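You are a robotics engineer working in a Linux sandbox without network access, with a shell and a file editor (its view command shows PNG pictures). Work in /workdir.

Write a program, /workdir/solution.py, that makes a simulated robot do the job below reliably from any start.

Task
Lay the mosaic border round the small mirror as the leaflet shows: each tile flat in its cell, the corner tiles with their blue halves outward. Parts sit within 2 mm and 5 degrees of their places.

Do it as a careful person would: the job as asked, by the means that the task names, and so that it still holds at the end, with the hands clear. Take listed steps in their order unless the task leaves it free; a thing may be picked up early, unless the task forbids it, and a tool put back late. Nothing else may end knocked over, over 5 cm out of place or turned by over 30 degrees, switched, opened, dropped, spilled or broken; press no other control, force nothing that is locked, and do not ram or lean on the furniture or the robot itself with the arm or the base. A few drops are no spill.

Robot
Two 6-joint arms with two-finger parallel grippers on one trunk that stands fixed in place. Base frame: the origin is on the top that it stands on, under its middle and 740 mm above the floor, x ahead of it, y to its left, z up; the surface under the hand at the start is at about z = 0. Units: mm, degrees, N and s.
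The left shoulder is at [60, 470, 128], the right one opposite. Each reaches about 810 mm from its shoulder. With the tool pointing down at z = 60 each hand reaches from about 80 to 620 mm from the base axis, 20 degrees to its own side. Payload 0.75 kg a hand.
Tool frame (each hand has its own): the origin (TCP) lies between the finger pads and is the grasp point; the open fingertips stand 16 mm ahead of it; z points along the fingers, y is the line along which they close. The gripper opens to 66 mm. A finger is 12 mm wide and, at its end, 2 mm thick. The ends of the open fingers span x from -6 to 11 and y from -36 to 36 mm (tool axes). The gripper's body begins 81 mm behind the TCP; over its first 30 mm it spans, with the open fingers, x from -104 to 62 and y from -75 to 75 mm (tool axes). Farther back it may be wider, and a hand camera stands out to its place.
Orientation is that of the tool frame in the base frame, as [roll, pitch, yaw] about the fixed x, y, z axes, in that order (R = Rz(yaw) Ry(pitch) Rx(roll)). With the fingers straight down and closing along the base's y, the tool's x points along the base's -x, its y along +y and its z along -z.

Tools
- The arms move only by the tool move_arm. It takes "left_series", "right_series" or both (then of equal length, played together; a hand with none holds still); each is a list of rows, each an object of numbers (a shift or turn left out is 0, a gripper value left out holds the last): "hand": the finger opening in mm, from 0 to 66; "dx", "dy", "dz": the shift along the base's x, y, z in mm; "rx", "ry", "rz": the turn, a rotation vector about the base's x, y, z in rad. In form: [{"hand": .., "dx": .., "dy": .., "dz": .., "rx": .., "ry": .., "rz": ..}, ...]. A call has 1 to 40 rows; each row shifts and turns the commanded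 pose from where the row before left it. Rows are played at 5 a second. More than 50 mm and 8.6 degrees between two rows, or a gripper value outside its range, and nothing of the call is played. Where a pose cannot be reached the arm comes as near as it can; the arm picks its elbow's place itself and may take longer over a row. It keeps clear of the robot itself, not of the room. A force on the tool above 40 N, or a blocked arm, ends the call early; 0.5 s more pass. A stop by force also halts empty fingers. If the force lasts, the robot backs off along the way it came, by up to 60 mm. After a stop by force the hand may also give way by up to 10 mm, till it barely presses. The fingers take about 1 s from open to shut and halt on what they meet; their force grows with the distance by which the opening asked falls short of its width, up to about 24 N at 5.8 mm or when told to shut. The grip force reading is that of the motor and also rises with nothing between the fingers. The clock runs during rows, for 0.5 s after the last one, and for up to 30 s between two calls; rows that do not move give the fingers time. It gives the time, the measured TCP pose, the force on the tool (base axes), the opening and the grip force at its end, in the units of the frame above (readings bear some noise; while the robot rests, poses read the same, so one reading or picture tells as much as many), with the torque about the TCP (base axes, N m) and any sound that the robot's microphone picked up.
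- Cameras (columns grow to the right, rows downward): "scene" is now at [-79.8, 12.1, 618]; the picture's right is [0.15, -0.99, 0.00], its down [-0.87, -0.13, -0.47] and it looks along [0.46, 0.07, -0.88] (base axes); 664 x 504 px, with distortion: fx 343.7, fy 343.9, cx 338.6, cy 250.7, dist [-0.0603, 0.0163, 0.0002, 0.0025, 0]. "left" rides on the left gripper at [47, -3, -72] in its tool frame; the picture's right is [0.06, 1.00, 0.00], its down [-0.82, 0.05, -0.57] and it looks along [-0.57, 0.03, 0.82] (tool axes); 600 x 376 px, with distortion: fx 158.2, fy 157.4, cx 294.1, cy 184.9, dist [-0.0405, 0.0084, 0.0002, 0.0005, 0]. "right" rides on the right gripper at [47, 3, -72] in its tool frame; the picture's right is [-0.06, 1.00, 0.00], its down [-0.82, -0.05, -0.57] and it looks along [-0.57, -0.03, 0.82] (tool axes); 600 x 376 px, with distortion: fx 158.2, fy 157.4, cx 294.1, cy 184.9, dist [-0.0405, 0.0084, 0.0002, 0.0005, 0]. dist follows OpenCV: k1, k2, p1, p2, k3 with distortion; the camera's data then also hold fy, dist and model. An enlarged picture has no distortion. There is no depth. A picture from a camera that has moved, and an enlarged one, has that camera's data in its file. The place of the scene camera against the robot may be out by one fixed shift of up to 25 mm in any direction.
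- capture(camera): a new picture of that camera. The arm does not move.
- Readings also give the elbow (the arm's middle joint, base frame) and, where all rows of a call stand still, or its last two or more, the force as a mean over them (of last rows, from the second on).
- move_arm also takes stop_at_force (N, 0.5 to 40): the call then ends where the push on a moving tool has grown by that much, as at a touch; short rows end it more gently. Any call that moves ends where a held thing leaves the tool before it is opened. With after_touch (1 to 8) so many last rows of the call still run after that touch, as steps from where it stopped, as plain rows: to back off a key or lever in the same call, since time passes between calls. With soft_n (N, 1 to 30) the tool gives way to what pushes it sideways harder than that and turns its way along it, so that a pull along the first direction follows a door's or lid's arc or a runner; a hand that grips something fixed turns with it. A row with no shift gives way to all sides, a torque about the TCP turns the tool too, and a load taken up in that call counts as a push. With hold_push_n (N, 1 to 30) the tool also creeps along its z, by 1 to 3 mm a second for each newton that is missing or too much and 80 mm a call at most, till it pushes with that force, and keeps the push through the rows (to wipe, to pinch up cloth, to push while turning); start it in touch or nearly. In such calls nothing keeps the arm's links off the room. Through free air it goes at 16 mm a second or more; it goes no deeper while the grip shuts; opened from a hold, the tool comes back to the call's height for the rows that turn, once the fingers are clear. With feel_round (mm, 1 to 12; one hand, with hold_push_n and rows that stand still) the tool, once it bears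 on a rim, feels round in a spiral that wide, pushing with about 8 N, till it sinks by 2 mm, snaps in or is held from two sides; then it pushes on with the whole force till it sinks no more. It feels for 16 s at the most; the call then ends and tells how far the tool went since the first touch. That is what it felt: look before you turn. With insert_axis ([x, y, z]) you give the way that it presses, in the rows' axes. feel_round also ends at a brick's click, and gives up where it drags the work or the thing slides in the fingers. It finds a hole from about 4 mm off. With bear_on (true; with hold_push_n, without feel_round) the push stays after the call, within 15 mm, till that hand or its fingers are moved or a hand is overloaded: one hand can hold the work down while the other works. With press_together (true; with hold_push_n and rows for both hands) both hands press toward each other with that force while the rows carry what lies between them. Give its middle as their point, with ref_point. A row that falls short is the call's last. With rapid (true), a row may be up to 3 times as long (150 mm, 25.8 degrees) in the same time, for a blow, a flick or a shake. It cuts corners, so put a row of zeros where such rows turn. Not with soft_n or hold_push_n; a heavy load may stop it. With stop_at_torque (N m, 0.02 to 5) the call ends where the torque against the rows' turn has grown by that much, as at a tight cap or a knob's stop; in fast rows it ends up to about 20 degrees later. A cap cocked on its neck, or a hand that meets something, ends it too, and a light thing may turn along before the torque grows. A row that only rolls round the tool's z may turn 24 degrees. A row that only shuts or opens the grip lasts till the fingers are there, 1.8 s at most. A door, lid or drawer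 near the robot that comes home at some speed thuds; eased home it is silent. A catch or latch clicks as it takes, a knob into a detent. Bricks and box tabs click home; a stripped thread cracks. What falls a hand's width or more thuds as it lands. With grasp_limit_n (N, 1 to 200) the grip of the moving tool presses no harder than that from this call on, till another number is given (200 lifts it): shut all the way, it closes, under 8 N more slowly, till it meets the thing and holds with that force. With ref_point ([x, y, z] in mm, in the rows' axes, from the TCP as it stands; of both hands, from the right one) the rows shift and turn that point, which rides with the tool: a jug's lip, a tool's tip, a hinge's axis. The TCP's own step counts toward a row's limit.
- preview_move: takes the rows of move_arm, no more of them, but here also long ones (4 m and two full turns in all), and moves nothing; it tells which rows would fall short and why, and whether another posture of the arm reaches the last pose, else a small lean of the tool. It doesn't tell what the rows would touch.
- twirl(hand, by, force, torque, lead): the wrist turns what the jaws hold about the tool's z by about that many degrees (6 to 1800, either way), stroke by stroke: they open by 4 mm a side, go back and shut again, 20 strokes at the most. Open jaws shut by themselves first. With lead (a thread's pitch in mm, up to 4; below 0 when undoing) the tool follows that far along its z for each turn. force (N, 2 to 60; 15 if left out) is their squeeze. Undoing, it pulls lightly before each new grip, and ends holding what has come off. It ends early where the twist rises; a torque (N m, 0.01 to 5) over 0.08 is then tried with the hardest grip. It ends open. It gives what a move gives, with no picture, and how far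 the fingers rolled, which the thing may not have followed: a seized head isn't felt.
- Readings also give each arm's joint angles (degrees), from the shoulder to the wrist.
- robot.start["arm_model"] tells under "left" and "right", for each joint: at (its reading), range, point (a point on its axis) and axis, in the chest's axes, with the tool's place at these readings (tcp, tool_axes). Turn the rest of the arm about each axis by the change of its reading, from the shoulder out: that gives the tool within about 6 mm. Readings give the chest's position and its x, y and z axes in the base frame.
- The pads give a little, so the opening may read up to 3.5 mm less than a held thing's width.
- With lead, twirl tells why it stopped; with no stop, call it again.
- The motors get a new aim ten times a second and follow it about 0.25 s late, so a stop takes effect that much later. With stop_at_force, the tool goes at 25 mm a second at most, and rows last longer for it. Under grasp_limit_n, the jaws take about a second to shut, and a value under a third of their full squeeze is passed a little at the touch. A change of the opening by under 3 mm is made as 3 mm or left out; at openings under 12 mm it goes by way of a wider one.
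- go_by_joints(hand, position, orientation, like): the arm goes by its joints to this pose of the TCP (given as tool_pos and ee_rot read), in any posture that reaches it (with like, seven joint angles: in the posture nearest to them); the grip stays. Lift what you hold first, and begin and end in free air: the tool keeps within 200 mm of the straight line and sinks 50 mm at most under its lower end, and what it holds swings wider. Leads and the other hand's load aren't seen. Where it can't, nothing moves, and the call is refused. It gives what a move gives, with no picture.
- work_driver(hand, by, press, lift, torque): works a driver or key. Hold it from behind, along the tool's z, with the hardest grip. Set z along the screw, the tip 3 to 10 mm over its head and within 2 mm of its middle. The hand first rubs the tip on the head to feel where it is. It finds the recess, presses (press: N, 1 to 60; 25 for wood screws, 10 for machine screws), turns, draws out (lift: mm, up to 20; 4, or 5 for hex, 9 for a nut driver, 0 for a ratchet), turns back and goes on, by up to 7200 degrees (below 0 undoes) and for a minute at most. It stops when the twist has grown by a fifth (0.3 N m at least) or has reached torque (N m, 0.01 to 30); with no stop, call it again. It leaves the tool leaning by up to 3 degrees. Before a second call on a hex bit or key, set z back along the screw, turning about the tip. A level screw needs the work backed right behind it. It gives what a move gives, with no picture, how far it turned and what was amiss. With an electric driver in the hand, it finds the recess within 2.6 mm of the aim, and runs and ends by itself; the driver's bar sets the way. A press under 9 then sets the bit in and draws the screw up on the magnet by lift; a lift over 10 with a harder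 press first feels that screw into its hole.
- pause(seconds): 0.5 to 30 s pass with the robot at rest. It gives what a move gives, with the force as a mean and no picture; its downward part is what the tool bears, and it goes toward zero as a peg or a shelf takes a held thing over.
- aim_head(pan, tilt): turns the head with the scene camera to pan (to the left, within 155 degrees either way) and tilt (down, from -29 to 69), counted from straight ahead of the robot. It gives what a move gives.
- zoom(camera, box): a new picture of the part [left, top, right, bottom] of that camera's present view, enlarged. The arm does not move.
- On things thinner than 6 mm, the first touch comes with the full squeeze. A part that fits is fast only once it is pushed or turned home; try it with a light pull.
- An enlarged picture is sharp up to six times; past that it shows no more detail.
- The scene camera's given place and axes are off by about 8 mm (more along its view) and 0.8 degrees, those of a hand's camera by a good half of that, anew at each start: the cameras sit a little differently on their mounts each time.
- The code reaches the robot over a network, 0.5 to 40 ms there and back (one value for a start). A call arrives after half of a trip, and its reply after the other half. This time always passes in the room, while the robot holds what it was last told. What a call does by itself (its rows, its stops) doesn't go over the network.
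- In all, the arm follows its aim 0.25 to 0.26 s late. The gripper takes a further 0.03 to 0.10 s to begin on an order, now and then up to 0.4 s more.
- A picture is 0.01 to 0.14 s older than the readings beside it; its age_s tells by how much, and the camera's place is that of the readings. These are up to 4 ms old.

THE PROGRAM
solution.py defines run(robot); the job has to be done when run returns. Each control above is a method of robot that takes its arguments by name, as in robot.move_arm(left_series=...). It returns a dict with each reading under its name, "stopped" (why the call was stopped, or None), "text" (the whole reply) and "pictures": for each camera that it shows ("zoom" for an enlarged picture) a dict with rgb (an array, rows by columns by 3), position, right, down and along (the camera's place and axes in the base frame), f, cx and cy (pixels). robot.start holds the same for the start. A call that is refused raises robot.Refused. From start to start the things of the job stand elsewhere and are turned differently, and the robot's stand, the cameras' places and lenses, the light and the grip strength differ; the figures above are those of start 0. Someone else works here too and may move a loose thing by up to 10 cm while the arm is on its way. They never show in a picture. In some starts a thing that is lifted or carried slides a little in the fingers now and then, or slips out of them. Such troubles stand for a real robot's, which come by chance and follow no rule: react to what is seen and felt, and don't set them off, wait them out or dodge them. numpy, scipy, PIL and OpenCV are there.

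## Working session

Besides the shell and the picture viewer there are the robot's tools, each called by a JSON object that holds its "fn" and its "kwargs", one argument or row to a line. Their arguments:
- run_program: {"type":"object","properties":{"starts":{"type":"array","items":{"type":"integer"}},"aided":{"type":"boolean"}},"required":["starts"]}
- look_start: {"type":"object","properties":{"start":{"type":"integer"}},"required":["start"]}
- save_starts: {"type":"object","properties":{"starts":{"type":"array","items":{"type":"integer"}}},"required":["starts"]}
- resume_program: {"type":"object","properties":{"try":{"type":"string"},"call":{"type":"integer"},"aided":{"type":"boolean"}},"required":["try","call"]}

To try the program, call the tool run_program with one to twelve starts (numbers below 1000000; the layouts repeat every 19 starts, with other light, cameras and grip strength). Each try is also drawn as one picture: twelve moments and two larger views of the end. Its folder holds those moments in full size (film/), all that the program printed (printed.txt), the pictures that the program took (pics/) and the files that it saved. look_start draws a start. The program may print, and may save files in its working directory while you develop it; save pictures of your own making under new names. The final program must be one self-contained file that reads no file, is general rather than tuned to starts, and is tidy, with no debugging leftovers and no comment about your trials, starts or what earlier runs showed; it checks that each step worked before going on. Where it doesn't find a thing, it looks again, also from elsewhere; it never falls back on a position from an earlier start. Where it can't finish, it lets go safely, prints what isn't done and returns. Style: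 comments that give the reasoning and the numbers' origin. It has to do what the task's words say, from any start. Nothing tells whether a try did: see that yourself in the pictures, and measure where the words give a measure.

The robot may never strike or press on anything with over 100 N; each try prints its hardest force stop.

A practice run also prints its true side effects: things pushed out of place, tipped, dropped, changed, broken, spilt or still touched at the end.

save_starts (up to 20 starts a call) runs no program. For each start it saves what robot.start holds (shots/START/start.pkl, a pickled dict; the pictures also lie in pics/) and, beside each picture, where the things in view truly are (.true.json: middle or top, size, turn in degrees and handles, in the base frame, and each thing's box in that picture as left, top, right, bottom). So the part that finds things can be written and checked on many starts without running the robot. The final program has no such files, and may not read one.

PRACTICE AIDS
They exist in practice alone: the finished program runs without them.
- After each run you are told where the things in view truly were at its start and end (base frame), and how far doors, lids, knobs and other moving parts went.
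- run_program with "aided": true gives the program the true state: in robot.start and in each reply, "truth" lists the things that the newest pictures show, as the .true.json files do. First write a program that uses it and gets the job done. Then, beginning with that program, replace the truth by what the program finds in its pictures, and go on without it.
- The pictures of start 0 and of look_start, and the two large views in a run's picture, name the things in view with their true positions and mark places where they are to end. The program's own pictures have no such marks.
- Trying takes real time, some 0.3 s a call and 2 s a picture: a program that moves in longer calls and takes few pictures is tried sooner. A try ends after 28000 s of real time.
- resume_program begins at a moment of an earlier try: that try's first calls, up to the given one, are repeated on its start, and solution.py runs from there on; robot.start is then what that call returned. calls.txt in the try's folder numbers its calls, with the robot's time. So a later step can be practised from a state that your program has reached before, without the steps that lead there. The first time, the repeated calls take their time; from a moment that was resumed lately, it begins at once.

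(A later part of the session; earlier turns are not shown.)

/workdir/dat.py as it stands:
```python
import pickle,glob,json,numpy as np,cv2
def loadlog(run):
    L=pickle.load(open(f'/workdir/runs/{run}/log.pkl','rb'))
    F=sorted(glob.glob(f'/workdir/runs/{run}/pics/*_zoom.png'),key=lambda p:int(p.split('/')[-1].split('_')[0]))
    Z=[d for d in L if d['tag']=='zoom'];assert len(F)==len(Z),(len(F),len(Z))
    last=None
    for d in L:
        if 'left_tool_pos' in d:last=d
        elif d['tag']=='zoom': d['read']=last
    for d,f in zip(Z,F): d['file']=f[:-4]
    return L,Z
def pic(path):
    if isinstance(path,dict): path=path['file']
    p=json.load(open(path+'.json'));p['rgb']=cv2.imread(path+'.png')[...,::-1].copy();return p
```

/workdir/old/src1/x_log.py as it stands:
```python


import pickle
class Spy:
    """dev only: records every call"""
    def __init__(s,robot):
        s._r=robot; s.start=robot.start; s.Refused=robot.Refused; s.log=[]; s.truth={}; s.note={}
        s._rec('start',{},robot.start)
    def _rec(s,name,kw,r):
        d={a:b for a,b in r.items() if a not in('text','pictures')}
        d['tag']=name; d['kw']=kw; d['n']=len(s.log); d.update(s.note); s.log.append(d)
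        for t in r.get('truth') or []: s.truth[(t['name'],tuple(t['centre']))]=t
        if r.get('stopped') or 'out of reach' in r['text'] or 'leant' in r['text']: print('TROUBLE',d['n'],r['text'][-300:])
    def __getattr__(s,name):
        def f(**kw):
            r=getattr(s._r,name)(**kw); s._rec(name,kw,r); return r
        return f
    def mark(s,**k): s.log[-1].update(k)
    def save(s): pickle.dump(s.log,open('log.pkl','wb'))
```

```bash
cd /workdir && cat src/e_board.py src/f_calib.py
```

```text
PITCH, RIB, BOARD, BOARD_Z = 31.0, 2.0, np.array([99.0, 83.5]), 24.0
RING = [(i, j) for i in range(6) for j in range(5) if i in (0, 5) or j in (0, 4)]


def seat(cell):
    """Where a tile lies in a cell, in the board's frame, whose z = 0 is the top of the ribs."""
    return flat((cell[0] - 2.5) * PITCH, (cell[1] - 2) * PITCH, TILE[2] - RIB)


def rib_points():
    """Points on the ribs that have wood on both sides, with the direction along and across the rib."""
    rows = []
    for (i, j), (di, dj) in product(RING, ((1, 0), (-1, 0), (0, 1), (0, -1))):
        if not (0 <= i + di < 6 and 0 <= j + dj < 5) or ((i + di, j + dj) in RING and di + dj > 0):
            outward = np.array([di, dj, 0.0])
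            middle, along = seat((i, j))[:3, 3] * (1, 1, 0) + outward * PITCH / 2, np.cross(Z, outward)
            rows += [np.r_[middle + s * along, along, outward] for s in (-10, -5, 0, 5, 10)]
    return np.array(rows)


def rim_points(eye):
    """Points on the board's outline as an eye sees it; the board is 12 mm thick, its edges rounded by 1.5 mm."""
    rows, radius = [], 1.5
    for outward, half, length in ((X, *BOARD), (-X, *BOARD), (Y, *BOARD[::-1]), (-Y, *BOARD[::-1])):
        along, over = np.cross(Z, outward), eye @ outward < half
        core = outward * (half - radius) - Z * (RIB + (radius if over else 12 - radius))
        normal = unit(np.cross(core - eye, along))
        normal *= np.sign(normal @ outward)
        rows += [np.r_[core + radius * normal + s * along, along, normal, 1 if over else 0.3]
                 for s in np.arange(8 - length, length - 7, 7)]
    return np.array(rows)


RIBS = rib_points()


def ribs_found(view, frame, ribs, reach):
    """A rib is 1.5 mm wide and paler than the wood beside it, whatever shade lies on them: more blue for its red."""
    step, side = 0.15, 12
    offsets = np.arange(-int(reach / step) - 22, int(reach / step) + 23) * step
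    colours = view.across(frame, ribs[:, :3], ribs[:, 3:6], ribs[:, 6:9], offsets, 1.7)
    warm = colours[..., :2].mean(2) + 1
    usual = np.median(colours[..., 2] / warm, axis=1, keepdims=True)
    pale = gaussian_filter1d((colours[..., 2] - usual * warm) / np.median(warm, axis=1, keepdims=True), 3, axis=1)
    before, on, after = pale[:, :-2 * side], pale[:, side:-side], pale[:, 2 * side:]
    plain = (abs(before) < 0.09) & (abs(after) < 0.09) & (abs(offsets[side:-side]) <= reach)
    place, height = peak(np.where(maximum_filter1d(plain, 5, axis=1), on - (before + after) / 2, 0), offsets[side:-side])
    return place, (height > 0.03) & (height < 0.3) & (abs(usual[:, 0] - 0.62) < 0.22)


def rim_found(view, frame, rim, reach):
    """At the outline, wood gives way to the dark mat or to the shade on the table."""
    step = 0.15
    offsets = np.arange(-int(reach / step) - 8, int(reach / step) + 9) * step
    colours = view.across(frame, rim[:, :3], rim[:, 3:6], rim[:, 6:9], offsets, 2.0)
    fall = -gaussian_filter1d(colours[..., 0], 2, axis=1, order=1) * 5 / (colours[..., 0].max(1, keepdims=True) + 20)
    inner = np.roll(colours, 7, axis=1)
    wood = (inner[..., 0] > 1.2 * inner[..., 2]) & (inner[..., 2] > 0.3 * inner[..., 0])
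    place, height = peak(np.where(wood, fall, 0)[:, 7:-7], offsets[7:-7])
    return place, height > 0.1


def fit_board(view, board, reaches, doubt, laid=(), held=()):
    """Refine the board's pose (base frame) on its ribs, its outline and the tiles laid (kind, pose on the board).

    Returns the pose, its covariance, and how many edge points agree with it of how many that should be seen.
    """
    tried = [0]

    def measure(seen, reach):
        eye = inv(seen)[:3, 3]
        boxes = [frame for _, frame in laid] + [inv(view.camera @ seen) @ frame for frame in held]
        tops = [np.zeros((0, 10))]
        for kind, frame in laid if reach < 2 else ():
            edges = tile_edges(apply(inv(frame), eye), kind)[::3]
            edges = edges[edges[:, 9] == 1]
            tops.append(np.c_[apply(frame, edges[:, :3]), edges[:, 3:6] @ frame[:3, :3].T,
                              edges[:, 6:9] @ frame[:3, :3].T, edges[:, 9]])
        rows, tried[0] = [np.zeros((0, 10))], 0
        for feature, edges in (("rib", RIBS), ("rim", rim_points(eye)), ("top", np.vstack(tops))):
            keep = view.shows(apply(seen, edges[:, :3]))
            for shift in (-1.8, 1.8) if feature == "rib" else (0,):
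                keep &= ~hidden(eye, edges[:, :3] + shift * edges[:, 6:9], boxes)
            edges = edges[keep]
            if len(edges) == 0:
                continue
            pixel = apply(seen, edges[:, :3])[:, 2] / view.f
            if feature == "rib":
                (place, good), error = ribs_found(view, seen, edges, reach), np.hypot(0.05, 0.2 * pixel)
            elif feature == "rim":
                (place, good), error = rim_found(view, seen, edges, reach), np.hypot(0.2, 0.3 * pixel) / edges[:, 9]
            else:
                place, height, _ = steps_found(view, seen, edges, reach)
                good, error = height > 0.06, np.hypot(0.4, 0.3 * pixel)
            rows.append(np.c_[edges[:, :6], edges[:, :3] + place[:, None] * edges[:, 6:9], error][good])
            tried[0] += len(edges)
        return np.vstack(rows)

    seen = inv(view.camera) @ board
    seen, spread, misfit = fit_edges(seen, measure, reaches, seen, doubt)
    return view.camera @ seen, spread, int((abs(misfit) < 0.5).sum()), tried[0]


def spot_board(view):
    """Likely poses of the board, best first: a coloured ring round a colourless mirror, mostly on the grey mat."""
    step = 3.0
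    rgb, valid, places = view.from_above((0, -360), (630, 360), BOARD_Z, step)
    coloured = (np.clip((np.ptp(rgb, axis=2) / (rgb.max(2) + 30) - 0.1) / 0.15, 0, 1) - 0.5) * valid
    x, y = np.meshgrid(*[np.arange(-48, 49) * step] * 2)
    found = []
    for yaw in range(-90, 90, 4):
        local = abs(np.dstack([x, y]) @ flat(0, 0, 0, yaw)[:2, :2])
        out = (local - BOARD).max(2)
        ring, mirror, around = (out < 0) & (out > -37), (out <= -37) & (out > -62), (out >= 0) & (out < 14)
        stencil = ring / ring.sum() - 0.7 * mirror / mirror.sum() - 0.5 * around / around.sum()
        score = cv2.filter2D(coloured.astype(np.float32), -1, stencil.astype(np.float32), borderType=cv2.BORDER_CONSTANT)
        best = np.unravel_index(score.argmax(), score.shape)
        found.append((score[best], flat(*places[best], yaw)))
    return [frame for score, frame in sorted(found, key=lambda option: -option[0])[:3]]


def balance_for(views):
    """Colour gains that make the mat a grey of 60: it fills the darker half of the ground before the robot."""
    rgb = np.concatenate([colours[valid] for colours, valid, _ in
                          (view.from_above((250, -220), (420, 220), 10, 3) for view in views)])
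    light = rgb.max(1)
    return (60 / np.median(rgb[(light > np.percentile(light, 10)) & (light < np.percentile(light, 55))], 0)).astype(np.float32)


def fingertips(view):
    """Rays (x, y at depth 1) to the near inner corners of the two dark fingertips, seen against something bright."""
    light = cv2.GaussianBlur(cv2.resize(view.rgb.max(2), None, fx=2, fy=2), (0, 0), 1.5)
    finger = np.median(light[-80:, np.r_[:80, -80:0]])
    count, labels = cv2.connectedComponents((light < (finger + np.percentile(light, 75)) / 2).astype(np.uint8))
    rays = []
    for column, inward in ((0, 1), (-1, -1)):
        rows, columns = np.nonzero(labels == labels[-150, column])
        reach = inward * columns - rows
        tip = reach >= reach.max() - 1
        rays.append((np.array([columns[tip].mean(), rows[tip].mean()]) / 2 - 0.25 - view.middle) / view.f)
    return np.array(rays)


def tip_misfit(mount, tips, slack):
    """How far (mm) the fingertips seen lie from where they should, for a camera at this place on the tool."""
    rows = []
    for opening, rays in tips:
        points = apply(inv(mount), [TIP + side * Y * (opening + slack) / 2 for side in (-1, 1)])
        rows.append(points[:, :2] - rays * points[:, 2:])
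    return np.ravel(rows)


def calibrate(arms, board, sightings, tips):
    """Find each arm's joint errors and camera mount, and the board's pose, from pictures of the board.

    A sighting is (arm, joint readings, board in the camera's frame, its covariance).
    Returns the board's pose and each sighting's misfit in standard errors.
    """
    degree = np.radians(1)
    usual = np.r_[[2, 1.5, 1.5, 3, 3, 3, 0.7, 0.7], [5] * 3, [0.5 * degree] * 3, 0.7]
    whiten = []
    for _, _, seen, spread in sightings:
        turn = seen[:3, :3]
        carry = np.block([[turn, np.cross(seen[:3, 3], turn, axis=0)], [0 * turn, turn]])
        whiten.append(np.linalg.inv(np.linalg.cholesky(
            4 * carry @ spread @ carry.T + np.diag([0.35] * 3 + [0.1 * degree] * 3) ** 2)))
    level = flat(*board[:2, 3], BOARD_Z, yaw_of(board))

    def misfits(x):
        rows, place = [], level @ nudge(x[:6] * np.r_[50, 50, 2, 2 * degree, 2 * degree, 20 * degree])
        for arm, part in zip(arms, x[6:].reshape(len(arms), -1) * usual):
            arm.errors, arm.mount = part[:8], arm.given_mount @ nudge(part[8:14])
            rows.append(tip_misfit(arm.mount, tips.get(arm.name, ()), part[14]) / 0.2)
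        for (arm, q, seen, _), scale in zip(sightings, whiten):
            rows.append(scale @ gap(np.eye(4), inv(arm.tool(q) @ arm.mount) @ place @ inv(seen)))
        return place, rows

    x = least_squares(lambda x: np.concatenate([x, *misfits(x)[1]]), np.zeros(6 + 15 * len(arms)), xtol=1e-3).x
    board, rows = misfits(x)
    return board, [np.sqrt(np.mean(row ** 2)) for row in rows[len(arms):]]
```

```bash
cd /workdir && cat src/g_job.py | head -420
```

```text
# The leaflet's border seen from above (top row first), and the order of its steps.
PATTERN = ("ctbytc",
           "w....y",
           "b....b",
           "y....w",
           "ctybtc")
ORDER = ("corner", "teal", "yellow", "blue", "white")
KIND = {cell: next(kind for kind in ORDER if kind[0] == PATTERN[4 - cell[1]][cell[0]]) for cell in RING}
OUTWARD = {(5, 4): 0, (0, 4): 1, (0, 0): 2, (5, 0): 3}

WIDE, MIDDLE, NEAR, TIPS = [130, 0, 470, 213], [150, 10, 450, 198], [190, 65, 410, 203], [205, 110, 385, 223]
CARRY, GAPE = 80.0, 42.0


class Loose:
    """A tile that is not in its cell."""

    def __init__(self, kind, frame, votes):
        self.kind, self.frame, self.votes, self.failures = kind, frame, votes, 0


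def hold(count, pitch):
    """The tool's pose in the frame of a tile that it holds."""
    return quarter(count) @ pose(turn=rot(Y * np.radians(pitch))) @ DOWN @ pose((-PAD_X, 0, -TIP[2]))


PAD_X = 0.0


def raised(frame, z):
    return pose(Z * max(z - frame[2, 3], 0)) @ frame


class Job:
    def __init__(self, robot):
        self.robot = robot
        self.arms = [Arm(robot, name) for name in ("left", "right")]
        self.working, self.board, self.laid, self.loose = None, None, {}, []

    # ---- moving about

    def parking(self, arm):
        return arm.solve(flat(400, arm.side * 400, 240) @ DOWN)

    def use(self, arm):
        """Only one hand at a time is over the work; the other waits at its side."""
        if self.working not in (None, arm):
            self.working.travel(self.parking(self.working), 130)
        self.working = arm

    def overlook(self, arm, shift=0.0):
        """Three pictures that together cover this arm's half of the table."""
        self.use(arm)
        views = []
        for x, y in ((410, 230), (300, 150), (200, 190)):
            arm.travel(arm.solve(flat(x, arm.side * (y + shift), 270) @ DOWN), 130, 66)
            views.append(arm.look(WIDE))
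        return views

    def over_board(self, arm, out, aside, z, roll):
        """Bring the camera over the board, so far out from the shoulder and aside, with the last joint near roll."""
        ahead = unit(self.board[:3, 3] * (1, 1, 0) - arm.shoulder * (1, 1, 0))
        yaw = arm.side * (roll - np.degrees(np.arctan2(-arm.side * ahead[1], ahead[0])))
        for back in range(0, 300, 15):
            place = self.board[:3, 3] + (out - back) * ahead + aside * np.cross(Z, ahead)
            q = arm.solve(flat(*place[:2], z, yaw) @ pose(X * 25) @ DOWN)
            if arm.room(q) > 2:
                return arm.travel(q, CARRY)
        raise Trouble("the board is out of reach")

    # ---- finding things

    def on_board(self):
        return list(self.laid.values())

    def search_board(self, view, guesses):
        """The best fit of the board from rough guesses, or None if less than 70 % of its edges are there."""
        fits = [fit_board(view, guess, (10, 7, 4, 1.8, 1), (12, 12, 10, 4, 4, 5), self.on_board()) for guess in guesses]
        fit = max(fits, key=lambda fit: fit[2] - 0.5 * fit[3])
        print("   board", fit[0][:3, 3], "%.1f %.1f" % (yaw_of(fit[0]), tilt_of(fit[0])), fit[2:]) #dbg
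        if fit[2] < max(0.7 * fit[3], 40):
            return None
        if self.board is not None and abs(wrap(yaw_of(fit[0]) - yaw_of(self.board))) > 90:
            return self.search_board(view, [fit[0] @ quarter(2)])
        return fit

    def see_fingers(self, arm):
        """The fingertips at two openings, which tell where the camera sits; the ground behind them must be bright."""
        for x, y in ((400, 400), (430, 340), (350, 440), (300, 100)):
            arm.travel(arm.solve(flat(x, arm.side * y, 240) @ DOWN))
            tips = []
            for opening in (60, 16):
                arm.grip(opening)
                tips.append((arm.opening, fingertips(arm.look(TIPS))))
                self.robot.mark(kind="finger") #dbg
            fit = least_squares(lambda v: np.r_[tip_misfit(arm.given_mount @ nudge(v), tips, v[6]) / 0.2,
                                                v / [5, 5, 5, 0.01, 0.01, 0.01, 0.7]], np.zeros(7))
            print(arm.name, "tips", fit.cost, fit.x, (arm.given_mount @ nudge(fit.x))[:3, 3]) #dbg
            if fit.cost < 15:
                arm.mount = arm.given_mount @ nudge(fit.x)
                return tips
        raise Trouble("the fingertips can't be made out")

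    def prepare(self):
        """Learn both arms' errors from pictures of the fingertips and of the board from many sides."""
        tips, sightings = {}, []
        for arm in self.arms:
            self.use(arm)
            tips[arm.name] = self.see_fingers(arm)
            views = self.overlook(arm)
            gains = balance_for(views)
            arm.balance = arm.balance * gains
            for view in views:
                view.rgb *= gains
            if self.board is None:
                self.board = max((fit_board(view, guess, (12, 8, 4, 2), (15, 15, 15, 5, 5, 5))
                                  for view in views for guess in spot_board(view)), key=lambda fit: fit[2])[0]
            own = []
            for site in ((0, 0, 180, 60), (-60, 40, 120, 0), (0, -40, 90, -70), (-50, 0, 130, -145),
                         (-90, -30, 150, 130), (20, 40, 90, 70)):
                self.over_board(arm, *site)
                view = arm.look(WIDE)
                self.robot.mark(kind="calib") #dbg
                fit = (own and self.search_board(view, [self.board])) or self.search_board(view, spot_board(view))
                if fit:
                    own.append((arm, view.q, inv(view.camera) @ fit[0], fit[1]))
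                    self.board, misfits = calibrate([arm], fit[0], own, tips)
                    if max(misfits) > 3:
                        own.pop(int(np.argmax(misfits)))
            if len(own) < 4:
                raise Trouble("the board wasn't seen well")
            sightings += own
        self.board, misfits = calibrate(self.arms, self.board, sightings, tips)
        print("calibrated", self.board[:3, 3], yaw_of(self.board), tilt_of(self.board), np.array(misfits)) #dbg
        for arm in self.arms: print("   ", arm.errors, arm.mount[:3, 3]) #dbg
        self.robot.mark(cal={a.name: (a.errors, a.mount, a.balance) for a in self.arms}, sightings=[(s[0].name, *s[1:]) for s in sightings], tips=tips) #dbg
        if max(misfits) > 3:
            raise Trouble("the pictures of the board disagree")

    def survey(self, shift=0.0):
        """List the loose tiles, and map where the mat or the table lies bare."""
        arms = self.arms[::-1] if self.working is self.arms[1] else self.arms
        views = [view for arm in arms for view in self.overlook(arm, shift)]
        groups, mat, wood = [], 0, 0
        for view in views:
            rgb, valid, self.ground = view.from_above((90, -330), (480, 330), 7, 3)
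            plain = colour_masks(rgb)
            mat = mat + valid * np.where(plain["white"] & (rgb[..., 2] < 110), 1, -1)
            wood = wood + valid * np.where((rgb[..., 0] > 1.3 * rgb[..., 2]) & ~plain["yellow"], 1, -1)
            for _, outline in blobs(view, (40, -460), (540, 480), 17, 1.2):
                start = [flat(*(outline.max(0) + outline.min(0)) / 2, 15, yaw) for yaw in (0, 30, 60)]
                error, frame = poses_for(view, outline, 17, start, np.array([1, 1, 0, 0, 0, 1]))[0]
                kind, frame, sure = read_face(view, frame)
                if error < 3 and sure > 0.5 and not self.is_laid(frame):
                    group = next((g for g in groups if np.linalg.norm(g[0][2][:2, 3] - frame[:2, 3]) < 16), None)
                    if group is None:
                        groups.append(group := [])
                    group.append((sure / (1 + error), kind, frame))
        self.loose = []
        for group in groups:
            # Glare makes any tile look white, but not from every side.
            kind = max(ORDER, key=lambda k: sum(w for w, seen, _ in group if seen == k) * (0.4 if k == "white" else 1))
            frame = max((entry for entry in group if entry[1] == kind), key=lambda entry: entry[0])[2]
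            self.loose.append(Loose(kind, frame, sum(entry[0] for entry in group)))
        patch = np.ones((17, 17), np.uint8)
        self.bare = {10.0: cv2.erode((mat > 0).astype(np.uint8), patch) > 0, 0.0: cv2.erode((wood > 0).astype(np.uint8), patch) > 0}
        for t in sorted(self.loose, key=lambda t: t.kind): print("  loose", t.kind, t.frame[:2, 3].round(), "%.1f" % t.votes) #dbg

    def is_laid(self, frame):
        return any(np.linalg.norm((self.board @ laid)[:2, 3] - frame[:2, 3]) < 9 for _, laid in self.on_board())

    def inspect(self, arm, tile):
        """Look at a tile from near by, and put right what is known of it."""
        view, place = arm.look(NEAR), tile.frame[:3, 3]
        self.robot.mark(kind="tile", frame=tile.frame) #dbg
        z = place[2] + 2
        outlines = sorted((outline for _, outline in blobs(view, place[:2] - 55, place[:2] + 55, z, 0.4)),
                          key=lambda outline: np.linalg.norm(outline.mean(0) - place[:2]))
        for outline in outlines[:2]:
            _, borne, sure, kind, frame = see_tile(view, outline, z)[0]
            print("   tile", kind, frame[:3, 3], "yaw %.1f tilt %.1f borne %.2f sure %.2f" % (yaw_of(frame), tilt_of(frame), borne, sure)) #dbg
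            if borne > 0.6 and sure > 0.55 and np.linalg.norm(frame[:2, 3] - place[:2]) < 25 and not self.is_laid(frame):
                tile.kind, tile.frame = kind, frame
                return
        self.loose.remove(tile)
        raise Trouble("the tile isn't where it was")

    # ---- planning

    def effort(self, arm, tool, z):
        """What it costs the arm to be at a pose and straight above it at z: infinite if it can't."""
        q = arm.solve(tool)
        room = arm.room(q)
        if room > 0:
            room = min(room, arm.room(arm.solve(raised(tool, z), q)) + 1)
        return np.inf if room <= 0 else 3 / (room + 1) + (tilt_of(tool) / 20) ** 2

    def finger_room(self, tool, tile):
        """How far (mm) the open fingers stay from the other tiles and from the board's side."""
        tips = apply(tool, [(x, side * y, TIP[2]) for x in (-6, 2, 10) for side in (-1, 1) for y in (17, GAPE / 2 + 4)])
        boxes = [(other.frame, TILE) for other in self.loose if other is not tile and other.votes > 0.5]
        boxes += [(self.board @ frame, TILE) for _, frame in self.on_board()]
        boxes += [(self.board @ pose(Z * -7), np.r_[BOARD, 6])]
        return min((abs(apply(inv(frame), tips)) - half).max(1).min() for frame, half in boxes)

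    def layings(self, arm, kind, grasp):
        """Costs of the ways to lay a tile held so: (cost, cell, quarter turns)."""
        ways = []
        for cell in RING:
            if KIND[cell] == kind and cell not in self.laid:
                for count in [OUTWARD[cell]] if kind == "corner" else range(4):
                    tool = seat(cell) @ quarter(count) @ grasp
                    beside = [tuple(np.rint(cell + side * tool[:2, 1]).astype(int)) for side in (-1, 1)]
                    if not any(other in (self.laid if kind == "corner" else RING) for other in beside):
                        # The camera sees most of the board when it is on the side of the board's middle.
                        blind = 0.3 * unit(tool[:2, 3]) @ tool[:2, 0]
                        ways.append((self.effort(arm, self.board @ tool, CARRY) + blind, cell, count))
        return sorted(way for way in ways if way[0] < np.inf)

    def plan(self, tile):
        """The best way to take a tile: (cost, arm, grasp, whether it can be laid from that grasp)."""
        best, level = (np.inf, None, None, False), tilt_of(tile.frame) < 8
        for pitch in sorted(range(-90, 91, 10), key=abs):
            for arm, count in product(self.arms, range(4)):
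                grasp = hold(count, pitch)
                tool = tile.frame @ grasp
                cost = (pitch / 25) ** 2 + 0.2 * (arm is not self.working)
                if cost >= best[0] or tilt_of(tool) > 36 or tool[2, 2] > 0:
                    continue
                cost += self.effort(arm, tool, CARRY) + np.clip(4 - self.finger_room(tool, tile), 0, 8) * 3
                if cost < best[0]:
                    ways = self.layings(arm, tile.kind, grasp) if level and abs(pitch) <= 20 else []
                    direct = bool(ways) and ways[0][0] < 3
                    cost += ways[0][0] if direct else 3
                    if cost < best[0]:
                        best = cost, arm, grasp, direct
        return best

    def resting_place(self, arm, tile, grasp):
        """A tool pose that sets a tile down on bare ground from where some arm can lay it."""
        helpers = [a for a in self.arms if any(self.layings(a, tile.kind, hold(count, 0)) for count in range(4))]
        others = np.array([other.frame[:2, 3] for other in self.loose if other is not tile] + [(0, 0)])
        spots = []
        for z, bare in self.bare.items():
            places = self.ground[::3, ::3][bare[::3, ::3]] * (1, 1, 0) + Z * (z + TILE[2])
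            reach = {a: np.linalg.norm((places - a.shoulder)[:, :2], axis=1) for a in self.arms}
            room = np.minimum(np.linalg.norm(places[:, None, :2] - others, axis=2).min(1) - 14,
                              (abs(apply(inv(self.board), places)[:, :2]) - BOARD).max(1))
            farthest = np.maximum(reach[arm], np.min([reach[a] for a in helpers or self.arms], axis=0))
            cost = (np.linalg.norm(places - tile.frame[:3, 3], axis=1) / 200 + np.maximum(45 - room, 0) / 4
                    + np.maximum(farthest - 520, 0) / 15 + np.maximum(300 - reach[arm], 0) / 15)
            spots += list(zip(cost[room > 28], places[room > 28]))
        for _, place in sorted(spots, key=lambda spot: spot[0])[:20]:
            options = []
            for yaw in range(0, 360, 45):
                tool = flat(*place, yaw) @ grasp
                lean = np.cross(tool[:3, 2], -Z)
                frame = pose(place, rot(unit(lean) * np.radians(max(tilt_of(tool) - 25, 0))) @ flat(0, 0, 0, yaw)[:3, :3])
                frame[2, 3] += place[2] - TILE[2] - apply(frame, CORNERS)[:, 2].min() + 1
                q = arm.solve(frame @ grasp)
                options.append((self.effort(arm, frame @ grasp, CARRY) + (0 if q is None else abs(q[5] - arm.q[5]) / 200), frame))
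            cost, frame = min(options, key=lambda option: option[0])
            if cost < np.inf:
                return frame
        raise Trouble("no room to set the tile down")

    # ---- handling

    def pick(self, tile):
        """Take a tile up. Returns the arm and whether the tile can be laid from this grasp."""
        kind = tile.kind
        for _ in range(3):
            cost, arm, grasp, direct = self.plan(tile)
            if arm is None:
                raise Trouble("the tile is out of reach")
            self.use(arm)
            above = arm.solve(raised(tile.frame @ grasp, max(CARRY, tile.frame[2, 3] + 55)))
            print("  plan", arm.name, "%.1f" % cost, direct, "tool yaw %.0f tilt %.0f" % (yaw_of(tile.frame @ grasp @ DOWN), tilt_of(tile.frame @ grasp))) #dbg
            arm.travel(above, CARRY, GAPE)
            before = tile.frame
            self.inspect(arm, tile)
            if tile.kind != kind:
                raise Trouble("the tile is of another kind")
            tile.frame = self.same_way(tile, before)
            if np.degrees(np.linalg.norm(gap(before, tile.frame)[3:])) < 12:
                break
        for clear in (14, 0):
            q = arm.solve(pose(Z * clear) @ tile.frame @ grasp, arm.q)
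            if arm.room(q) < -3:
                raise Trouble("the tile is out of reach")
            arm.travel(q)
            arm.settle(q, 1.5 if clear else 0.9)
            if clear:
                before = tile.frame
                self.inspect(arm, tile)
                tile.frame = self.same_way(tile, before)
                if np.linalg.norm(gap(before, tile.frame) * [1, 1, 1, 30, 30, 30]) > 9:
                    raise Trouble("the tile has moved")
        arm.grip(0)
        print("   gripped", arm.opening, "off", gap(tile.frame @ grasp, arm.here())[:3]) #dbg
        self.held = inv(arm.here()) @ tile.frame
        self.held[1, 3] = 0
        arm.travel(arm.solve(raised(arm.here(), CARRY), arm.q))
        if not 23 < arm.opening < 30:
            raise Trouble("the fingers have missed the tile")
        self.see_held(arm, arm.look(NEAR), tile.kind, True)
        self.robot.mark(kind="held", held=self.held, tkind=tile.kind) #dbg
        return arm, direct

    def same_way(self, tile, before):
        """A plain tile looks the same after a quarter turn: take the turn that is nearest to the pose before."""
        turns = [tile.frame @ quarter(count) for count in range(1 if tile.kind == "corner" else 4)]
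        return max(turns, key=lambda frame: frame[:3, 0] @ before[:3, 0])

    def see_held(self, arm, view, kind, afresh=False):
        """Measure how the tile sits in the fingers, where it may have slid."""
        tool = arm.tool(view.q)
        others = [self.board @ frame for _, frame in self.on_board()]
        frame, borne = tool @ self.held, 0
        if not afresh:
            frame, borne, _ = fit_tile(view, frame, kind, (0.7, 0.5), (0.15, 0.15, 0.15, 0.3, 0.3, 0.3), others=others)
        if borne < 0.6:
            frame, borne, _ = fit_tile(view, tool @ self.held, kind, (3, 2, 1, 0.6), (2, 2, 2, 3, 3, 3), others=others)
        if borne < 0.6:
            place = frame[:3, 3]
            for _, outline in blobs(view, place[:2] - 45, place[:2] + 45, place[2], 0.4):
                _, fits, sure, seen, other = see_tile(view, outline, place[2])[0]
                if fits > borne and seen == kind and np.linalg.norm(other[:3, 3] - place) < 15:
                    frame, borne = self.same_way(Loose(kind, other, 1), tool @ self.held), fits
        change = gap(self.held, inv(tool) @ frame) #dbg
        print("   held", (inv(tool) @ frame)[:3, 3], "change", change[:3], np.degrees(change[3:]), "borne %.2f" % borne, "open", arm.opening) #dbg
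        if borne < 0.45:
            raise Trouble("the tile isn't seen in the fingers")
        self.held = inv(tool) @ frame

    def set_down(self, arm, tile):
        """Put the held tile flat on bare ground, to be taken anew."""
        frame = self.resting_place(arm, tile, inv(self.held))
        print("  set down at", frame[:3, 3], tilt_of(frame)) #dbg
        for clear in (12, 0):
            q = arm.solve(pose(Z * clear) @ frame @ inv(self.held))
            arm.travel(q, CARRY * bool(clear))
            if clear:
                arm.settle(q, 2)
        arm.follow([arm.q], free=False)
        arm.grip(GAPE)
        self.held, tile.frame = None, flat(*frame[:3, 3], yaw_of(frame))
        arm.travel(arm.solve(raised(arm.here(), CARRY), arm.q))

    def see_both(self, arm, kind, box, rough=False):
        """One picture tells both where the board is and where the held tile is."""
        view = arm.look(box)
        self.see_held(arm, view, kind)
        held = [arm.here() @ self.held]
        board, _, agree, tried = fit_board(view, self.board, (6, 3, 1.5, 0.8) if rough else (1.5, 0.8),
                                           (4, 4, 2, 0.4, 0.4, 2) if rough else (1, 1, 0.4, 0.15, 0.15, 0.4), self.on_board(), held)
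        self.robot.mark(kind="both", held=self.held, tkind=kind, board=board, board0=self.board, laid=dict(self.laid)) #dbg
        change = gap(self.board, board) #dbg
        print("   board change", change[:3], np.degrees(change[3:]), agree, tried) #dbg
        if agree < max(0.55 * tried, 12):
            raise Trouble("the board isn't where it was")
        self.board = board

    def lay(self, arm, tile):
        ways = self.layings(arm, tile.kind, inv(self.held))
        if not ways:
            return self.set_down(arm, tile)
        _, cell, count = ways[0]
        home = seat(cell) @ quarter(count)
        print("  lay", cell, count) #dbg

        def tool_for(height):
            return self.board @ pose(Z * (RIB + height)) @ home @ inv(self.held)

        def error():
            """The held tile against its seat, in the board's axes."""
            frame = inv(self.board) @ arm.here() @ self.held
            return np.r_[frame[:3, 3] - home[:3, 3], np.degrees(rotvec(frame[:3, :3] @ home[:3, :3].T))]

        arm.travel(arm.solve(tool_for(16)), CARRY)
        self.see_both(arm, tile.kind, MIDDLE, True)
        print("   high", error()) #dbg
        q = arm.solve(tool_for(13), arm.q)
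        arm.settle(q, 1.0)
        arm.travel(arm.solve(tool_for(2), arm.q))
        for attempt in range(3):
            for _ in range(6):
                self.see_both(arm, tile.kind, NEAR)
                print("   low", error()) #dbg
                if not self.align(arm, home):
                    break
            centre = (arm.here() @ self.held)[:3, 3]
            arm.follow([arm.step(centre, [1], [2], Z * -(error()[2] + 1.2))], free=False)
            self.see_both(arm, tile.kind, NEAR)
            print("   down", error()) #dbg
            if error()[2] < 1.1:
                break
            arm.follow([arm.step(centre, [1], [2], Z * 2)])
        arm.follow([arm.q], free=False)
        arm.grip(GAPE - 4)
        self.held = None
        arm.travel(arm.solve(pose(Z * 14) @ arm.here(), arm.q))
        view = arm.look(NEAR)
        self.board = fit_board(view, self.board, (1.5, 0.8), (1, 1, 0.4, 0.15, 0.15, 0.4), self.on_board(), [self.board @ home])[0]
        frame, borne, _ = fit_tile(view, self.board @ home, tile.kind, (2, 1, 0.6), (1, 1, 1.5, 3, 3, 3),
                                   others=[self.board @ frame for _, frame in self.on_board()])
        self.robot.mark(kind="laid", tkind=tile.kind, board=self.board, home=home, laid=dict(self.laid), cell=cell) #dbg
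        frame = inv(self.board) @ frame
        print("   LAID", cell, frame[:3, 3] - home[:3, 3], np.degrees(rotvec(frame[:3, :3] @ home[:3, :3].T)), "%.2f" % borne, self.robot.near(self.board @ frame)) #dbg
        self.laid[cell] = tile.kind, home
        self.loose.remove(tile)

    def align(self, arm, home):
        """Move the hovering tile so that the shoulder joint alone will bring it into its cell. False if it is there."""
        moved = False
        for _ in range(3):
            tile, goal = arm.here() @ self.held, self.board @ pose(Z * (RIB - 0.5)) @ home
            height = tile[2, 3] - goal[2, 3] - 0.5
```

```bash
cd /workdir && cat src/g_job.py | tail -n +421; cat src/x_log.py lib.py
```

```text
            lowered = arm.tool(arm.step(tile[:3, 3], [1], [2], goal[:3, 3] - tile[:3, 3])) @ self.held
            off = np.r_[goal[:3, 3] - lowered[:3, 3], rotvec(goal[:3, :3] @ lowered[:3, :3].T)]
            if np.linalg.norm(off[:2]) < (0.18 if moved else 0.28) and abs(off[5]) < np.radians(0.5) and height < 3:
                break
            rise = 1.5 - height if abs(height - 1.5) > 1 else 0
            q = arm.step(tile[:3, 3], [3, 4, 5], [0, 1, 5], off)
            q += arm.step(tile[:3, 3], [1], [2], Z * rise) - arm.q
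            arm.follow([q])
            moved = True
        return moved

    def work(self):
        for arm in self.arms:
            arm.anchor(self.parking(arm))
        self.prepare()
        self.survey()
        for kind in ORDER:
            for _ in range(12):
                if all(cell in self.laid for cell in RING if KIND[cell] == kind):
                    break
                tiles = [tile for tile in self.loose if tile.kind == kind]
                if not tiles:
                    self.survey()
                    continue
                tile = min(tiles, key=lambda t: 3 * t.failures + 5 * (t.votes < 0.7) + (t.frame[1, 3] * self.working.side < 0))
                print(kind, tile.frame[:3, 3], "call", len(self.robot.log)) #dbg
                try:
                    arm, direct = self.pick(tile)
                    (self.lay if direct else self.set_down)(arm, tile)
                except Trouble as trouble:
                    print("TROUBLE", trouble) #dbg
                    tile.failures += 1
                    self.working.grip(GAPE)
        self.use(None)


def run(robot):
    robot = Spy(robot) #dbg
    try: #dbg
        Job(robot).work()
    finally: robot.save() #dbg


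import pickle
np.set_printoptions(precision=2,suppress=True,linewidth=200)
class Spy:
    """dev only: records every call"""
    def __init__(s,robot):
        s._r=robot; s.start=robot.start; s.Refused=robot.Refused; s.log=[]; s.truth=[]
        s._rec('start',{},robot.start)
        s.log[0]['cams']={k:{a:b for a,b in p.items() if a!='rgb'} for k,p in robot.start['pictures'].items()}
    def _rec(s,name,kw,r):
        d={a:b for a,b in r.items() if a not in('text','pictures')}
        d['tag']=name; d['kw']=kw; d['n']=len(s.log); s.log.append(d)
        if name=='zoom': d['hand']=kw['camera']; d['box']=kw['box']; d['kind']=''
        s.truth=r.get('truth') or s.truth
        if r.get('stopped') or 'out of reach' in r['text'] or 'leant' in r['text'] or 'short' in r['text']: print('ROBOT SAYS',d['n'],r.get('stopped'),'|',r['text'][-300:].replace('\n',' / '))
    def __getattr__(s,name):
        def f(**kw):
            r=getattr(s._r,name)(**kw); s._rec(name,kw,r); return r
        return f
    def near(s,frame):
        T=[t for t in s.truth if 'tile' in t['name']]
        if not T: return ''
        t=min(T,key=lambda t:np.linalg.norm(np.array(t['centre'][:2])-frame[:2,3])); return 'TRUE tilt %s z %s'%(t['tilt'],t['foot_top_z'])
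    def mark(s,**k): s.log[-1].update(k)
    def save(s): pickle.dump(s.log,open('log.pkl','wb'))
import glob as _g
exec(''.join(open(f).read() for f in sorted(_g.glob('/workdir/src/[a-w]_*.py'))))
from dat import *
from plot import panel,grid
np.set_printoptions(precision=2,suppress=True,linewidth=220)
class Rb:
    def __init__(s,run):
        s.L,s.Z=loadlog(run);s.start=dict(s.L[0])
        n=int(run.split('start')[1].split('_')[0])
        s.start.setdefault('pictures',None)
        s.start['pictures']=s.L[0].get('cams') or pickle.load(open(f'/workdir/shots/{n}/start.pkl','rb'))['pictures']
def view(d,arm):
    arm.read(d['read']);return View(pic(d),arm)
def draw(v,frame,kind,im,col=(0,0,255),s=1):
    T=inv(v.camera)@frame;e=tile_edges(inv(T)[:3,3],kind)
    for a,b in zip(v.pixels(apply(T,e[:,:3]-e[:,3:6]*.6)),v.pixels(apply(T,e[:,:3]+e[:,3:6]*.6))):
        cv2.line(im,tuple(int(x) for x in ((a+.5)*s-.5)*16),tuple(int(x) for x in ((b+.5)*s-.5)*16),col,1,cv2.LINE_AA,4)
def bgr(v,s=1): return cv2.resize(v.rgb.clip(0,255).astype(np.uint8)[...,::-1].copy(),None,fx=s,fy=s,interpolation=cv2.INTER_CUBIC)
```

```bash
cd /workdir && cat dat.py t4.py plot.py && ls runs | tail -30 && ls runs/009_start0 && cat runs/009_start0/printed.txt | head -150
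```

```text
import pickle,glob,json,numpy as np,cv2
def loadlog(run):
    L=pickle.load(open(f'/workdir/runs/{run}/log.pkl','rb'))
    F=sorted(glob.glob(f'/workdir/runs/{run}/pics/*_zoom.png'),key=lambda p:int(p.split('/')[-1].split('_')[0]))
    Z=[d for d in L if d['tag']=='zoom'];assert len(F)==len(Z),(len(F),len(Z))
    last=None
    for d in L:
        if 'left_tool_pos' in d:last=d
        elif d['tag']=='zoom': d['read']=last
    for d,f in zip(Z,F): d['file']=f[:-4]
    return L,Z
def pic(path):
    if isinstance(path,dict): path=path['file']
    p=json.load(open(path+'.json'));p['rgb']=cv2.imread(path+'.png')[...,::-1].copy();return p
from lib import *
import sys
rb=Rb(sys.argv[1]);lo,hi=int(sys.argv[2]),int(sys.argv[3])
for d in rb.L[lo:hi]:
    if 'goal' in d:
        h=d['hand'];print(d['n'],'%.1f'%d['clock'],d['rows'],'want',d['goal']-d['q0'],'miss',d['q']-d['goal'],'F',np.array(d[h+'_ft_force']).round(),'' if d['free'] else 'contact')
    elif d['tag']!='zoom': print(d['n'],d['tag'],d['kw'] if len(str(d['kw']))<60 else '')
import numpy as np, cv2
COL=[(200,80,0),(0,120,255),(0,160,0),(0,0,220),(160,0,160),(90,90,90),(160,160,0),(0,0,0)]
def panel(series,w=520,h=330,title='',lines=True):
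    im=np.full((h,w,3),255,np.uint8)
    S=[(np.arange(len(s)),np.asarray(s,float)) if not isinstance(s,tuple) else (np.asarray(s[0],float),np.asarray(s[1],float)) for s in series]
    xs=np.concatenate([s[0] for s in S]);ys=np.concatenate([s[1] for s in S])
    x0,x1,y0,y1=np.nanmin(xs),np.nanmax(xs),np.nanmin(ys),np.nanmax(ys)
    if y1==y0:y1+=1
    if x1==x0:x1+=1
    X=lambda x:(50+(x-x0)/(x1-x0)*(w-60)).astype(int); Y=lambda y:(h-20-(y-y0)/(y1-y0)*(h-40)).astype(int)
    for v in np.linspace(y0,y1,5):
        y=int(Y(np.array(v)));cv2.line(im,(50,y),(w-10,y),(225,225,225));cv2.putText(im,'%.4g'%v,(0,y+4),0,0.38,(0,0,0))
    for v in np.linspace(x0,x1,5):
        x=int(X(np.array(v)));cv2.line(im,(x,20),(x,h-20),(225,225,225));cv2.putText(im,'%.4g'%v,(x-20,h-5),0,0.38,(0,0,0))
    for k,(x,y) in enumerate(S):
        ok=np.isfinite(y);p=np.c_[X(x[ok]),Y(y[ok])].astype(np.int32)
        if lines:cv2.polylines(im,[p],False,COL[k%8],1,cv2.LINE_AA)
        for a in p:cv2.circle(im,tuple(int(v) for v in a),2,COL[k%8],-1)
    cv2.putText(im,title,(60,14),0,0.5,(0,0,0))
    return im
def grid(ps,cols,out='/tmp/a.png'):
    h=max(p.shape[0] for p in ps);w=max(p.shape[1] for p in ps)
    W=np.zeros((h*((len(ps)+cols-1)//cols),w*min(cols,len(ps)),3),np.uint8)
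    for j,p in enumerate(ps): W[h*(j//cols):h*(j//cols)+p.shape[0],w*(j%cols):w*(j%cols)+p.shape[1]]=p
    cv2.imwrite(out,W)
002_start1
003_start0
004_start0
005_start0
005_start18
005_start3
005_start6
006_start16
006_start2
007_start2
008_start0
008_start10
008_start12
008_start15
008_start18
008_start3
009_start0
009_start12
009_start3
calls.txt
film
film.png
log.pkl
pics
printed.txt
solution.py
left tips 1.9450857325990862 [-3.13  2.34 -4.68 -0.    0.   -0.01  0.16] [ 46.59  -5.89 -77.48]
   board [280.25   8.51  26.12] -0.0 4.5 (227, 247)
   board [295.93  13.8   24.45] 1.0 1.4 (195, 213)
   board [299.03  18.58  23.28] 2.2 1.3 (146, 170)
   board [295.93  26.    23.83] -0.7 1.1 (164, 191)
   board [300.66  22.    25.01] -0.7 0.9 (156, 168)
   board [301.71  22.74  24.99] -0.9 0.7 (151, 151)
right tips 1.8582843907343287 [ 7.95  2.45  2.78 -0.    0.    0.    0.31] [ 43.61  10.47 -71.12]
   board [288.02  19.55  28.28] -0.1 2.1 (210, 218)
   board [289.12  16.85  23.58] -0.3 0.7 (196, 203)
   board [285.29  10.49  24.21] -4.7 1.1 (147, 147)
   board [285.57  12.11  25.08] -2.9 1.3 (166, 191)
   board [289.61  13.08  25.87] -2.9 1.0 (142, 144)
   board [288.86   9.23  24.38] -2.3 1.1 (131, 131)
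calibrated [286.86  14.14  28.34] -2.2045755654425694 0.3865874169695047 [0.58 0.69 0.94 0.87 0.75 1.17 0.72 0.75 1.36 0.83 1.03 1.04]
    [ 1.75  0.49 -0.53 -4.29  0.48 -1.34  0.03  0.06] [ 49.3   -6.04 -81.78]
    [ 0.4   0.49 -0.26 -1.27  0.85  2.18 -0.34 -0.1 ] [ 45.31  11.29 -75.26]
  loose blue [ 440. -155.] 1.8
  loose blue [ 263. -213.] 1.2
  loose blue [336. 231.] 1.6
  loose blue [216. 287.] 1.3
  loose corner [ 404. -213.] 1.9
  loose corner [447. -55.] 1.0
  loose corner [386. 338.] 0.3
  loose corner [209. 337.] 0.2
  loose teal [ 310. -292.] 1.3
  loose teal [ 203. -203.] 1.1
  loose teal [335. 169.] 2.1
  loose teal [422. 228.] 1.3
  loose white [ 426. -303.] 1.1
  loose white [427. 145.] 1.6
  loose yellow [ 383. -157.] 1.9
  loose yellow [ 263. -127.] 1.6
  loose yellow [127. -95.] 0.4
  loose yellow [232. 219.] 1.0
corner [ 404.1  -213.32   15.  ] call 63
  plan right 0.3 True tool yaw 91 tilt 0
   tile corner [ 402.21 -211.22   17.69] yaw 88.5 tilt 0.6 borne 0.96 sure 1.00
   tile corner [ 402.02 -211.29   17.65] yaw 88.5 tilt 0.6 borne 0.93 sure 1.00
   gripped 26.9 off [ 0.51 -0.45 -0.65]
ROBOT SAYS 72 stopped in row 2 (right hand): the held thing left the tool; the commanded pose is now the measured one | 5.0] / right joints allow a turn about the tool's z of: [230.0, -120.0] / chest position: [0.1, -0.1, 128.2] / chest axes: [[1.0, 0.0, 0.0], [0.0, 1.0, 0.0], [0.0, 0.0, 1.0]] / head pan, tilt: [8.6, 62.0] / stopped in row 2 (right hand): the held thing left the tool; the commanded pose is now the measured one
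TROUBLE stopped in row 2 (right hand): the held thing left the tool; the commanded pose is now the measured one
corner [447.15 -55.12  15.  ] call 74
  plan right 0.2 True tool yaw 171 tilt 0
   tile corner [442.38 -57.37  17.06] yaw 169.0 tilt 0.6 borne 0.98 sure 0.93
   tile corner [442.62 -57.56  18.08] yaw 168.5 tilt 1.0 borne 0.94 sure 1.00
   gripped 26.9 off [-0.7   1.51  3.64]
   held [ 0.47  0.23 13.14] change [ 0.36  0.24 -0.79] [-0.35 -0.36  0.33] borne 0.93 open 26.9
  lay (5, 0) 3
   held [ 0.35  0.07 13.35] change [ 0.12 -0.16 -0.22] [ 0.31 -0.13 -0.  ] borne 0.86 open 26.9
   board change [ 0.79 -0.69 -0.26] [-0.08 -0.04 -0.1 ] 38 38
   high [ 0.35 -0.39 16.11 -0.41 -0.43  0.06]
   held [ 0.3   0.1  13.54] change [ 0.05  0.03 -0.19] [ 0.14 -0.32  0.08] borne 0.91 open 26.9
   board change [-0.04 -0.41  0.23] [-0.03 -0.02  0.2 ] 19 19
   low [ 0.47  1.21  3.85 -0.31 -0.01 -0.01]
   held [ 0.23  0.09 13.65] change [ 0.06 -0.01 -0.11] [ 0.09 -0.18 -0.01] borne 0.93 open 26.9
   board change [-0.05 -0.24  0.19] [-0.03 -0.02  0.03] 19 19
   low [ 0.4   0.8   2.9  -0.56 -0.09 -0.06]
   held [ 0.21  0.08 13.69] change [ 0.03 -0.01 -0.05] [ 0.06 -0.09  0.01] borne 0.91 open 26.9
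   board change [ 0.42  0.36 -0.34] [-0.    0.24 -0.17] 23 23
   low [-0.36 -0.46  3.94 -0.96 -0.2   0.11]
   held [ 0.18  0.09 13.73] change [ 0.02  0.   -0.04] [ 0.04  0.01 -0.03] borne 0.93 open 26.9
   board change [-0.32 -0.13  0.26] [-0.03 -0.05  0.15] 19 19
   low [ 0.08  0.1   3.43 -0.71 -0.28  0.03]
   held [ 0.17  0.08 13.76] change [ 0.01 -0.01 -0.03] [-0.01 -0.14 -0.02] borne 0.92 open 26.9
   board change [-0.29  0.07 -0.1 ] [ 0.01 -0.01  0.  ] 17 22
   down [-0.46 -0.64 -1.18 -1.27  0.02  0.01]
   LAID (5, 0) [-0.55  0.14 -0.29] [-1.35 -0.71  0.38] 0.89 TRUE tilt 0 z [22.0, 33.0]
corner [ 402.02 -211.29   17.65] call 112
  plan right 0.1 True tool yaw 89 tilt 1
   tile corner [ 408.47 -211.12   17.59] yaw 88.8 tilt 0.9 borne 0.96 sure 1.00
   tile corner [ 408.17 -211.34   17.79] yaw 88.8 tilt 0.5 borne 0.92 sure 1.00
   gripped 26.9 off [-0.05  0.81  0.37]
   held [-0.84  0.09 17.19] change [ 0.82  0.09 -1.56] [-1.36 -2.16 -1.05] borne 0.92 open 26.9
  lay (0, 0) 2
   held [-1.    0.01 17.31] change [ 0.15 -0.08 -0.13] [ 0.1   0.93 -0.1 ] borne 0.89 open 26.9
   board change [-2.01  0.41 -0.43] [ 0.24 -0.24 -0.15] 44 44
   high [ 2.07  0.84 19.1  -0.37 -0.53 -0.07]
   held [-0.99  0.07 17.35] change [-0.01  0.07 -0.04] [0.12 0.36 0.  ] borne 0.77 open 26.9
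   board change [ 0.3  -0.13 -0.19] [ 0.04 -0.03 -0.03] 20 20
   low [ 0.3   0.96  5.76 -0.15 -0.41  0.22]
   held [-0.96  0.08 17.33] change [-0.03  0.01  0.03] [0.13 0.03 0.05] borne 0.79 open 26.9
   board change [-0.1  -0.19  0.26] [0.02 0.05 0.03] 19 19
   low [ 0.17  0.4   1.8  -0.71 -0.31 -0.06]
   held [-0.94  0.13 17.29] change [-0.02  0.05  0.04] [0.07 0.08 0.  ] borne 0.82 open 26.9
   board change [ 0.03  0.15 -0.27] [ 0.06 -0.04  0.06] 20 20
   low [-0.04 -0.67  3.16 -1.04 -0.35  0.37]
   held [-0.95  0.1  17.29] change [ 0.01 -0.03  0.  ] [0.08 0.08 0.02] borne 0.81 open 26.9
   board change [ 0.08 -0.26  0.16] [ 0.01  0.03 -0.17] 20 20
   low [ 0.73  0.66  3.24 -0.72 -0.64  0.37]
   held [-0.97  0.1  17.3 ] change [ 0.02  0.   -0.01] [0.02 0.2  0.06] borne 0.83 open 26.9
   board change [ 0.16  0.   -0.17] [ 0.03 -0.03  0.01] 20 20
   low [ 1.25  0.05  3.51 -0.96 -1.03  0.02]
   held [-0.97  0.11 17.3 ] change [-0.    0.01  0.  ] [0.06 0.14 0.03] borne 0.82 open 26.9
   board change [-0.13  0.13  0.11] [ 0.01  0.02 -0.01] 20 20
   low [ 0.29  0.04  3.67 -1.05 -0.9  -0.14]
   held [-0.89  0.14 17.24] change [-0.08  0.02  0.06] [ 0.05 -0.54 -0.03] borne 0.85 open 26.9
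   board change [ 0.06 -0.16 -0.02] [0.04 0.   0.07] 18 23
   down [-0.2  -0.44 -0.79 -1.54 -0.17 -0.24]
   LAID (0, 0) [ 0.04 -0.32 -1.22] [ 0.02  0.55 -0.11] 0.96 TRUE tilt 0 z [22.0, 33.0]
corner [386.07 337.53  15.  ] call 155
  plan left 0.3 True tool yaw -128 tilt 0
   tile corner [386.77 336.39  18.84] yaw -131.2 tilt 28.9 borne 0.96 sure 1.00
  plan left 4.7 False tool yaw -130 tilt 22
   tile corner [386.88 337.82  19.2 ] yaw -131.2 tilt 30.1 borne 1.00 sure 1.00
   tile corner [386.89 337.82  18.78] yaw -130.8 tilt 29.4 borne 0.96 sure 1.00
   gripped 26.9 off [-0.24 -0.25  0.7 ]
   held [-0.04 -0.14 16.31] change [ 0.21 -0.14 -1.06] [-0.86 -0.24  0.12] borne 0.87 open 26.9
  set down at [351.  327.   16.5] 0.0
corner [351.  327.   16.5] call 171
  plan left 0.1 True tool yaw 180 tilt 0
   tile corner [351.97 325.81  19.  ] yaw 179.5 tilt 0.7 borne 0.98 sure 1.00
   tile corner [352.29 325.68  19.44] yaw 179.4 tilt 0.5 borne 0.93 sure 1.00
   gripped 26.9 off [ 0.4  -0.64  0.64]
   held [-0.96 -0.01 16.08] change [ 0.61 -0.01 -0.72] [0.94 0.06 0.02] borne 0.81 open 26.9
  lay (5, 4) 0
   held [-0.81 -0.06 15.94] change [-0.16 -0.04  0.14] [ 0.12 -1.03 -0.1 ] borne 0.92 open 26.9
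   board change [2.32 1.   0.6 ] [-0.42  0.31  0.03] 46 47
   high [-2.22 -2.09 18.14  0.78 -1.59 -0.26]
   held [-0.83 -0.08 15.88] change [ 0.02 -0.02  0.06] [-0.15 -0.58 -0.02] borne 0.92 open 26.9
   board change [ 0.24  0.05 -0.03] [-0.06 -0.01  0.05] 23 23
   low [-0.61  0.25  4.28  0.14 -0.52  0.4 ]
   held [-0.86 -0.1  15.89] change [ 0.02 -0.02 -0.02] [-0.15 -0.18 -0.06] borne 0.92 open 26.9
   board change [-0.27  0.04  0.09] [-0.2  -0.03 -0.11] 27 27
   low [ 0.42 -0.11  3.57  0.11 -0.85  0.03]
   held [-0.9  -0.11 15.96] change [ 0.05 -0.01 -0.07] [-0.15 -0.12 -0.05] borne 0.90 open 26.9
   board change [ 0.21 -0.26  1.19] [ 0.12 -0.19  0.04] 24 25
   down [ 0.22 -0.22 -2.53  0.03 -0.46 -0.08]
   LAID (5, 4) [ 0.38 -0.64 -0.16] [-0.31 -4.09 -0.26] 0.89 TRUE tilt 0 z [22.0, 33.0]
corner [209.03 336.73  15.  ] call 193
  plan left 0.9 True tool yaw -99 tilt 0
   tile corner [206.66 344.82  60.52] yaw 70.3 tilt 76.3 borne 0.53 sure 0.68
TROUBLE the tile isn't where it was
  loose blue [334. 231.] 1.6
  loose blue [213. 287.] 1.3
  loose blue [ 440. -155.] 1.8
  loose blue [ 262. -213.] 1.3
  loose corner [366.  61.] 0.6
  loose corner [369. -64.] 0.4
  loose corner [205. -59.] 0.8
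  loose corner [209. 337.] 0.2
  loose corner [364. -40.] 0.7
  loose corner [375.  86.] 0.4
  loose teal [331. 162.] 2.0
  loose teal [423. 228.] 1.4
  loose teal [ 308. -292.] 1.4
  loose teal [ 203. -203.] 1.0
  loose white [425. 143.] 1.5
  loose white [ 426. -303.] 1.2
  loose yellow [ 383. -157.] 2.5
```

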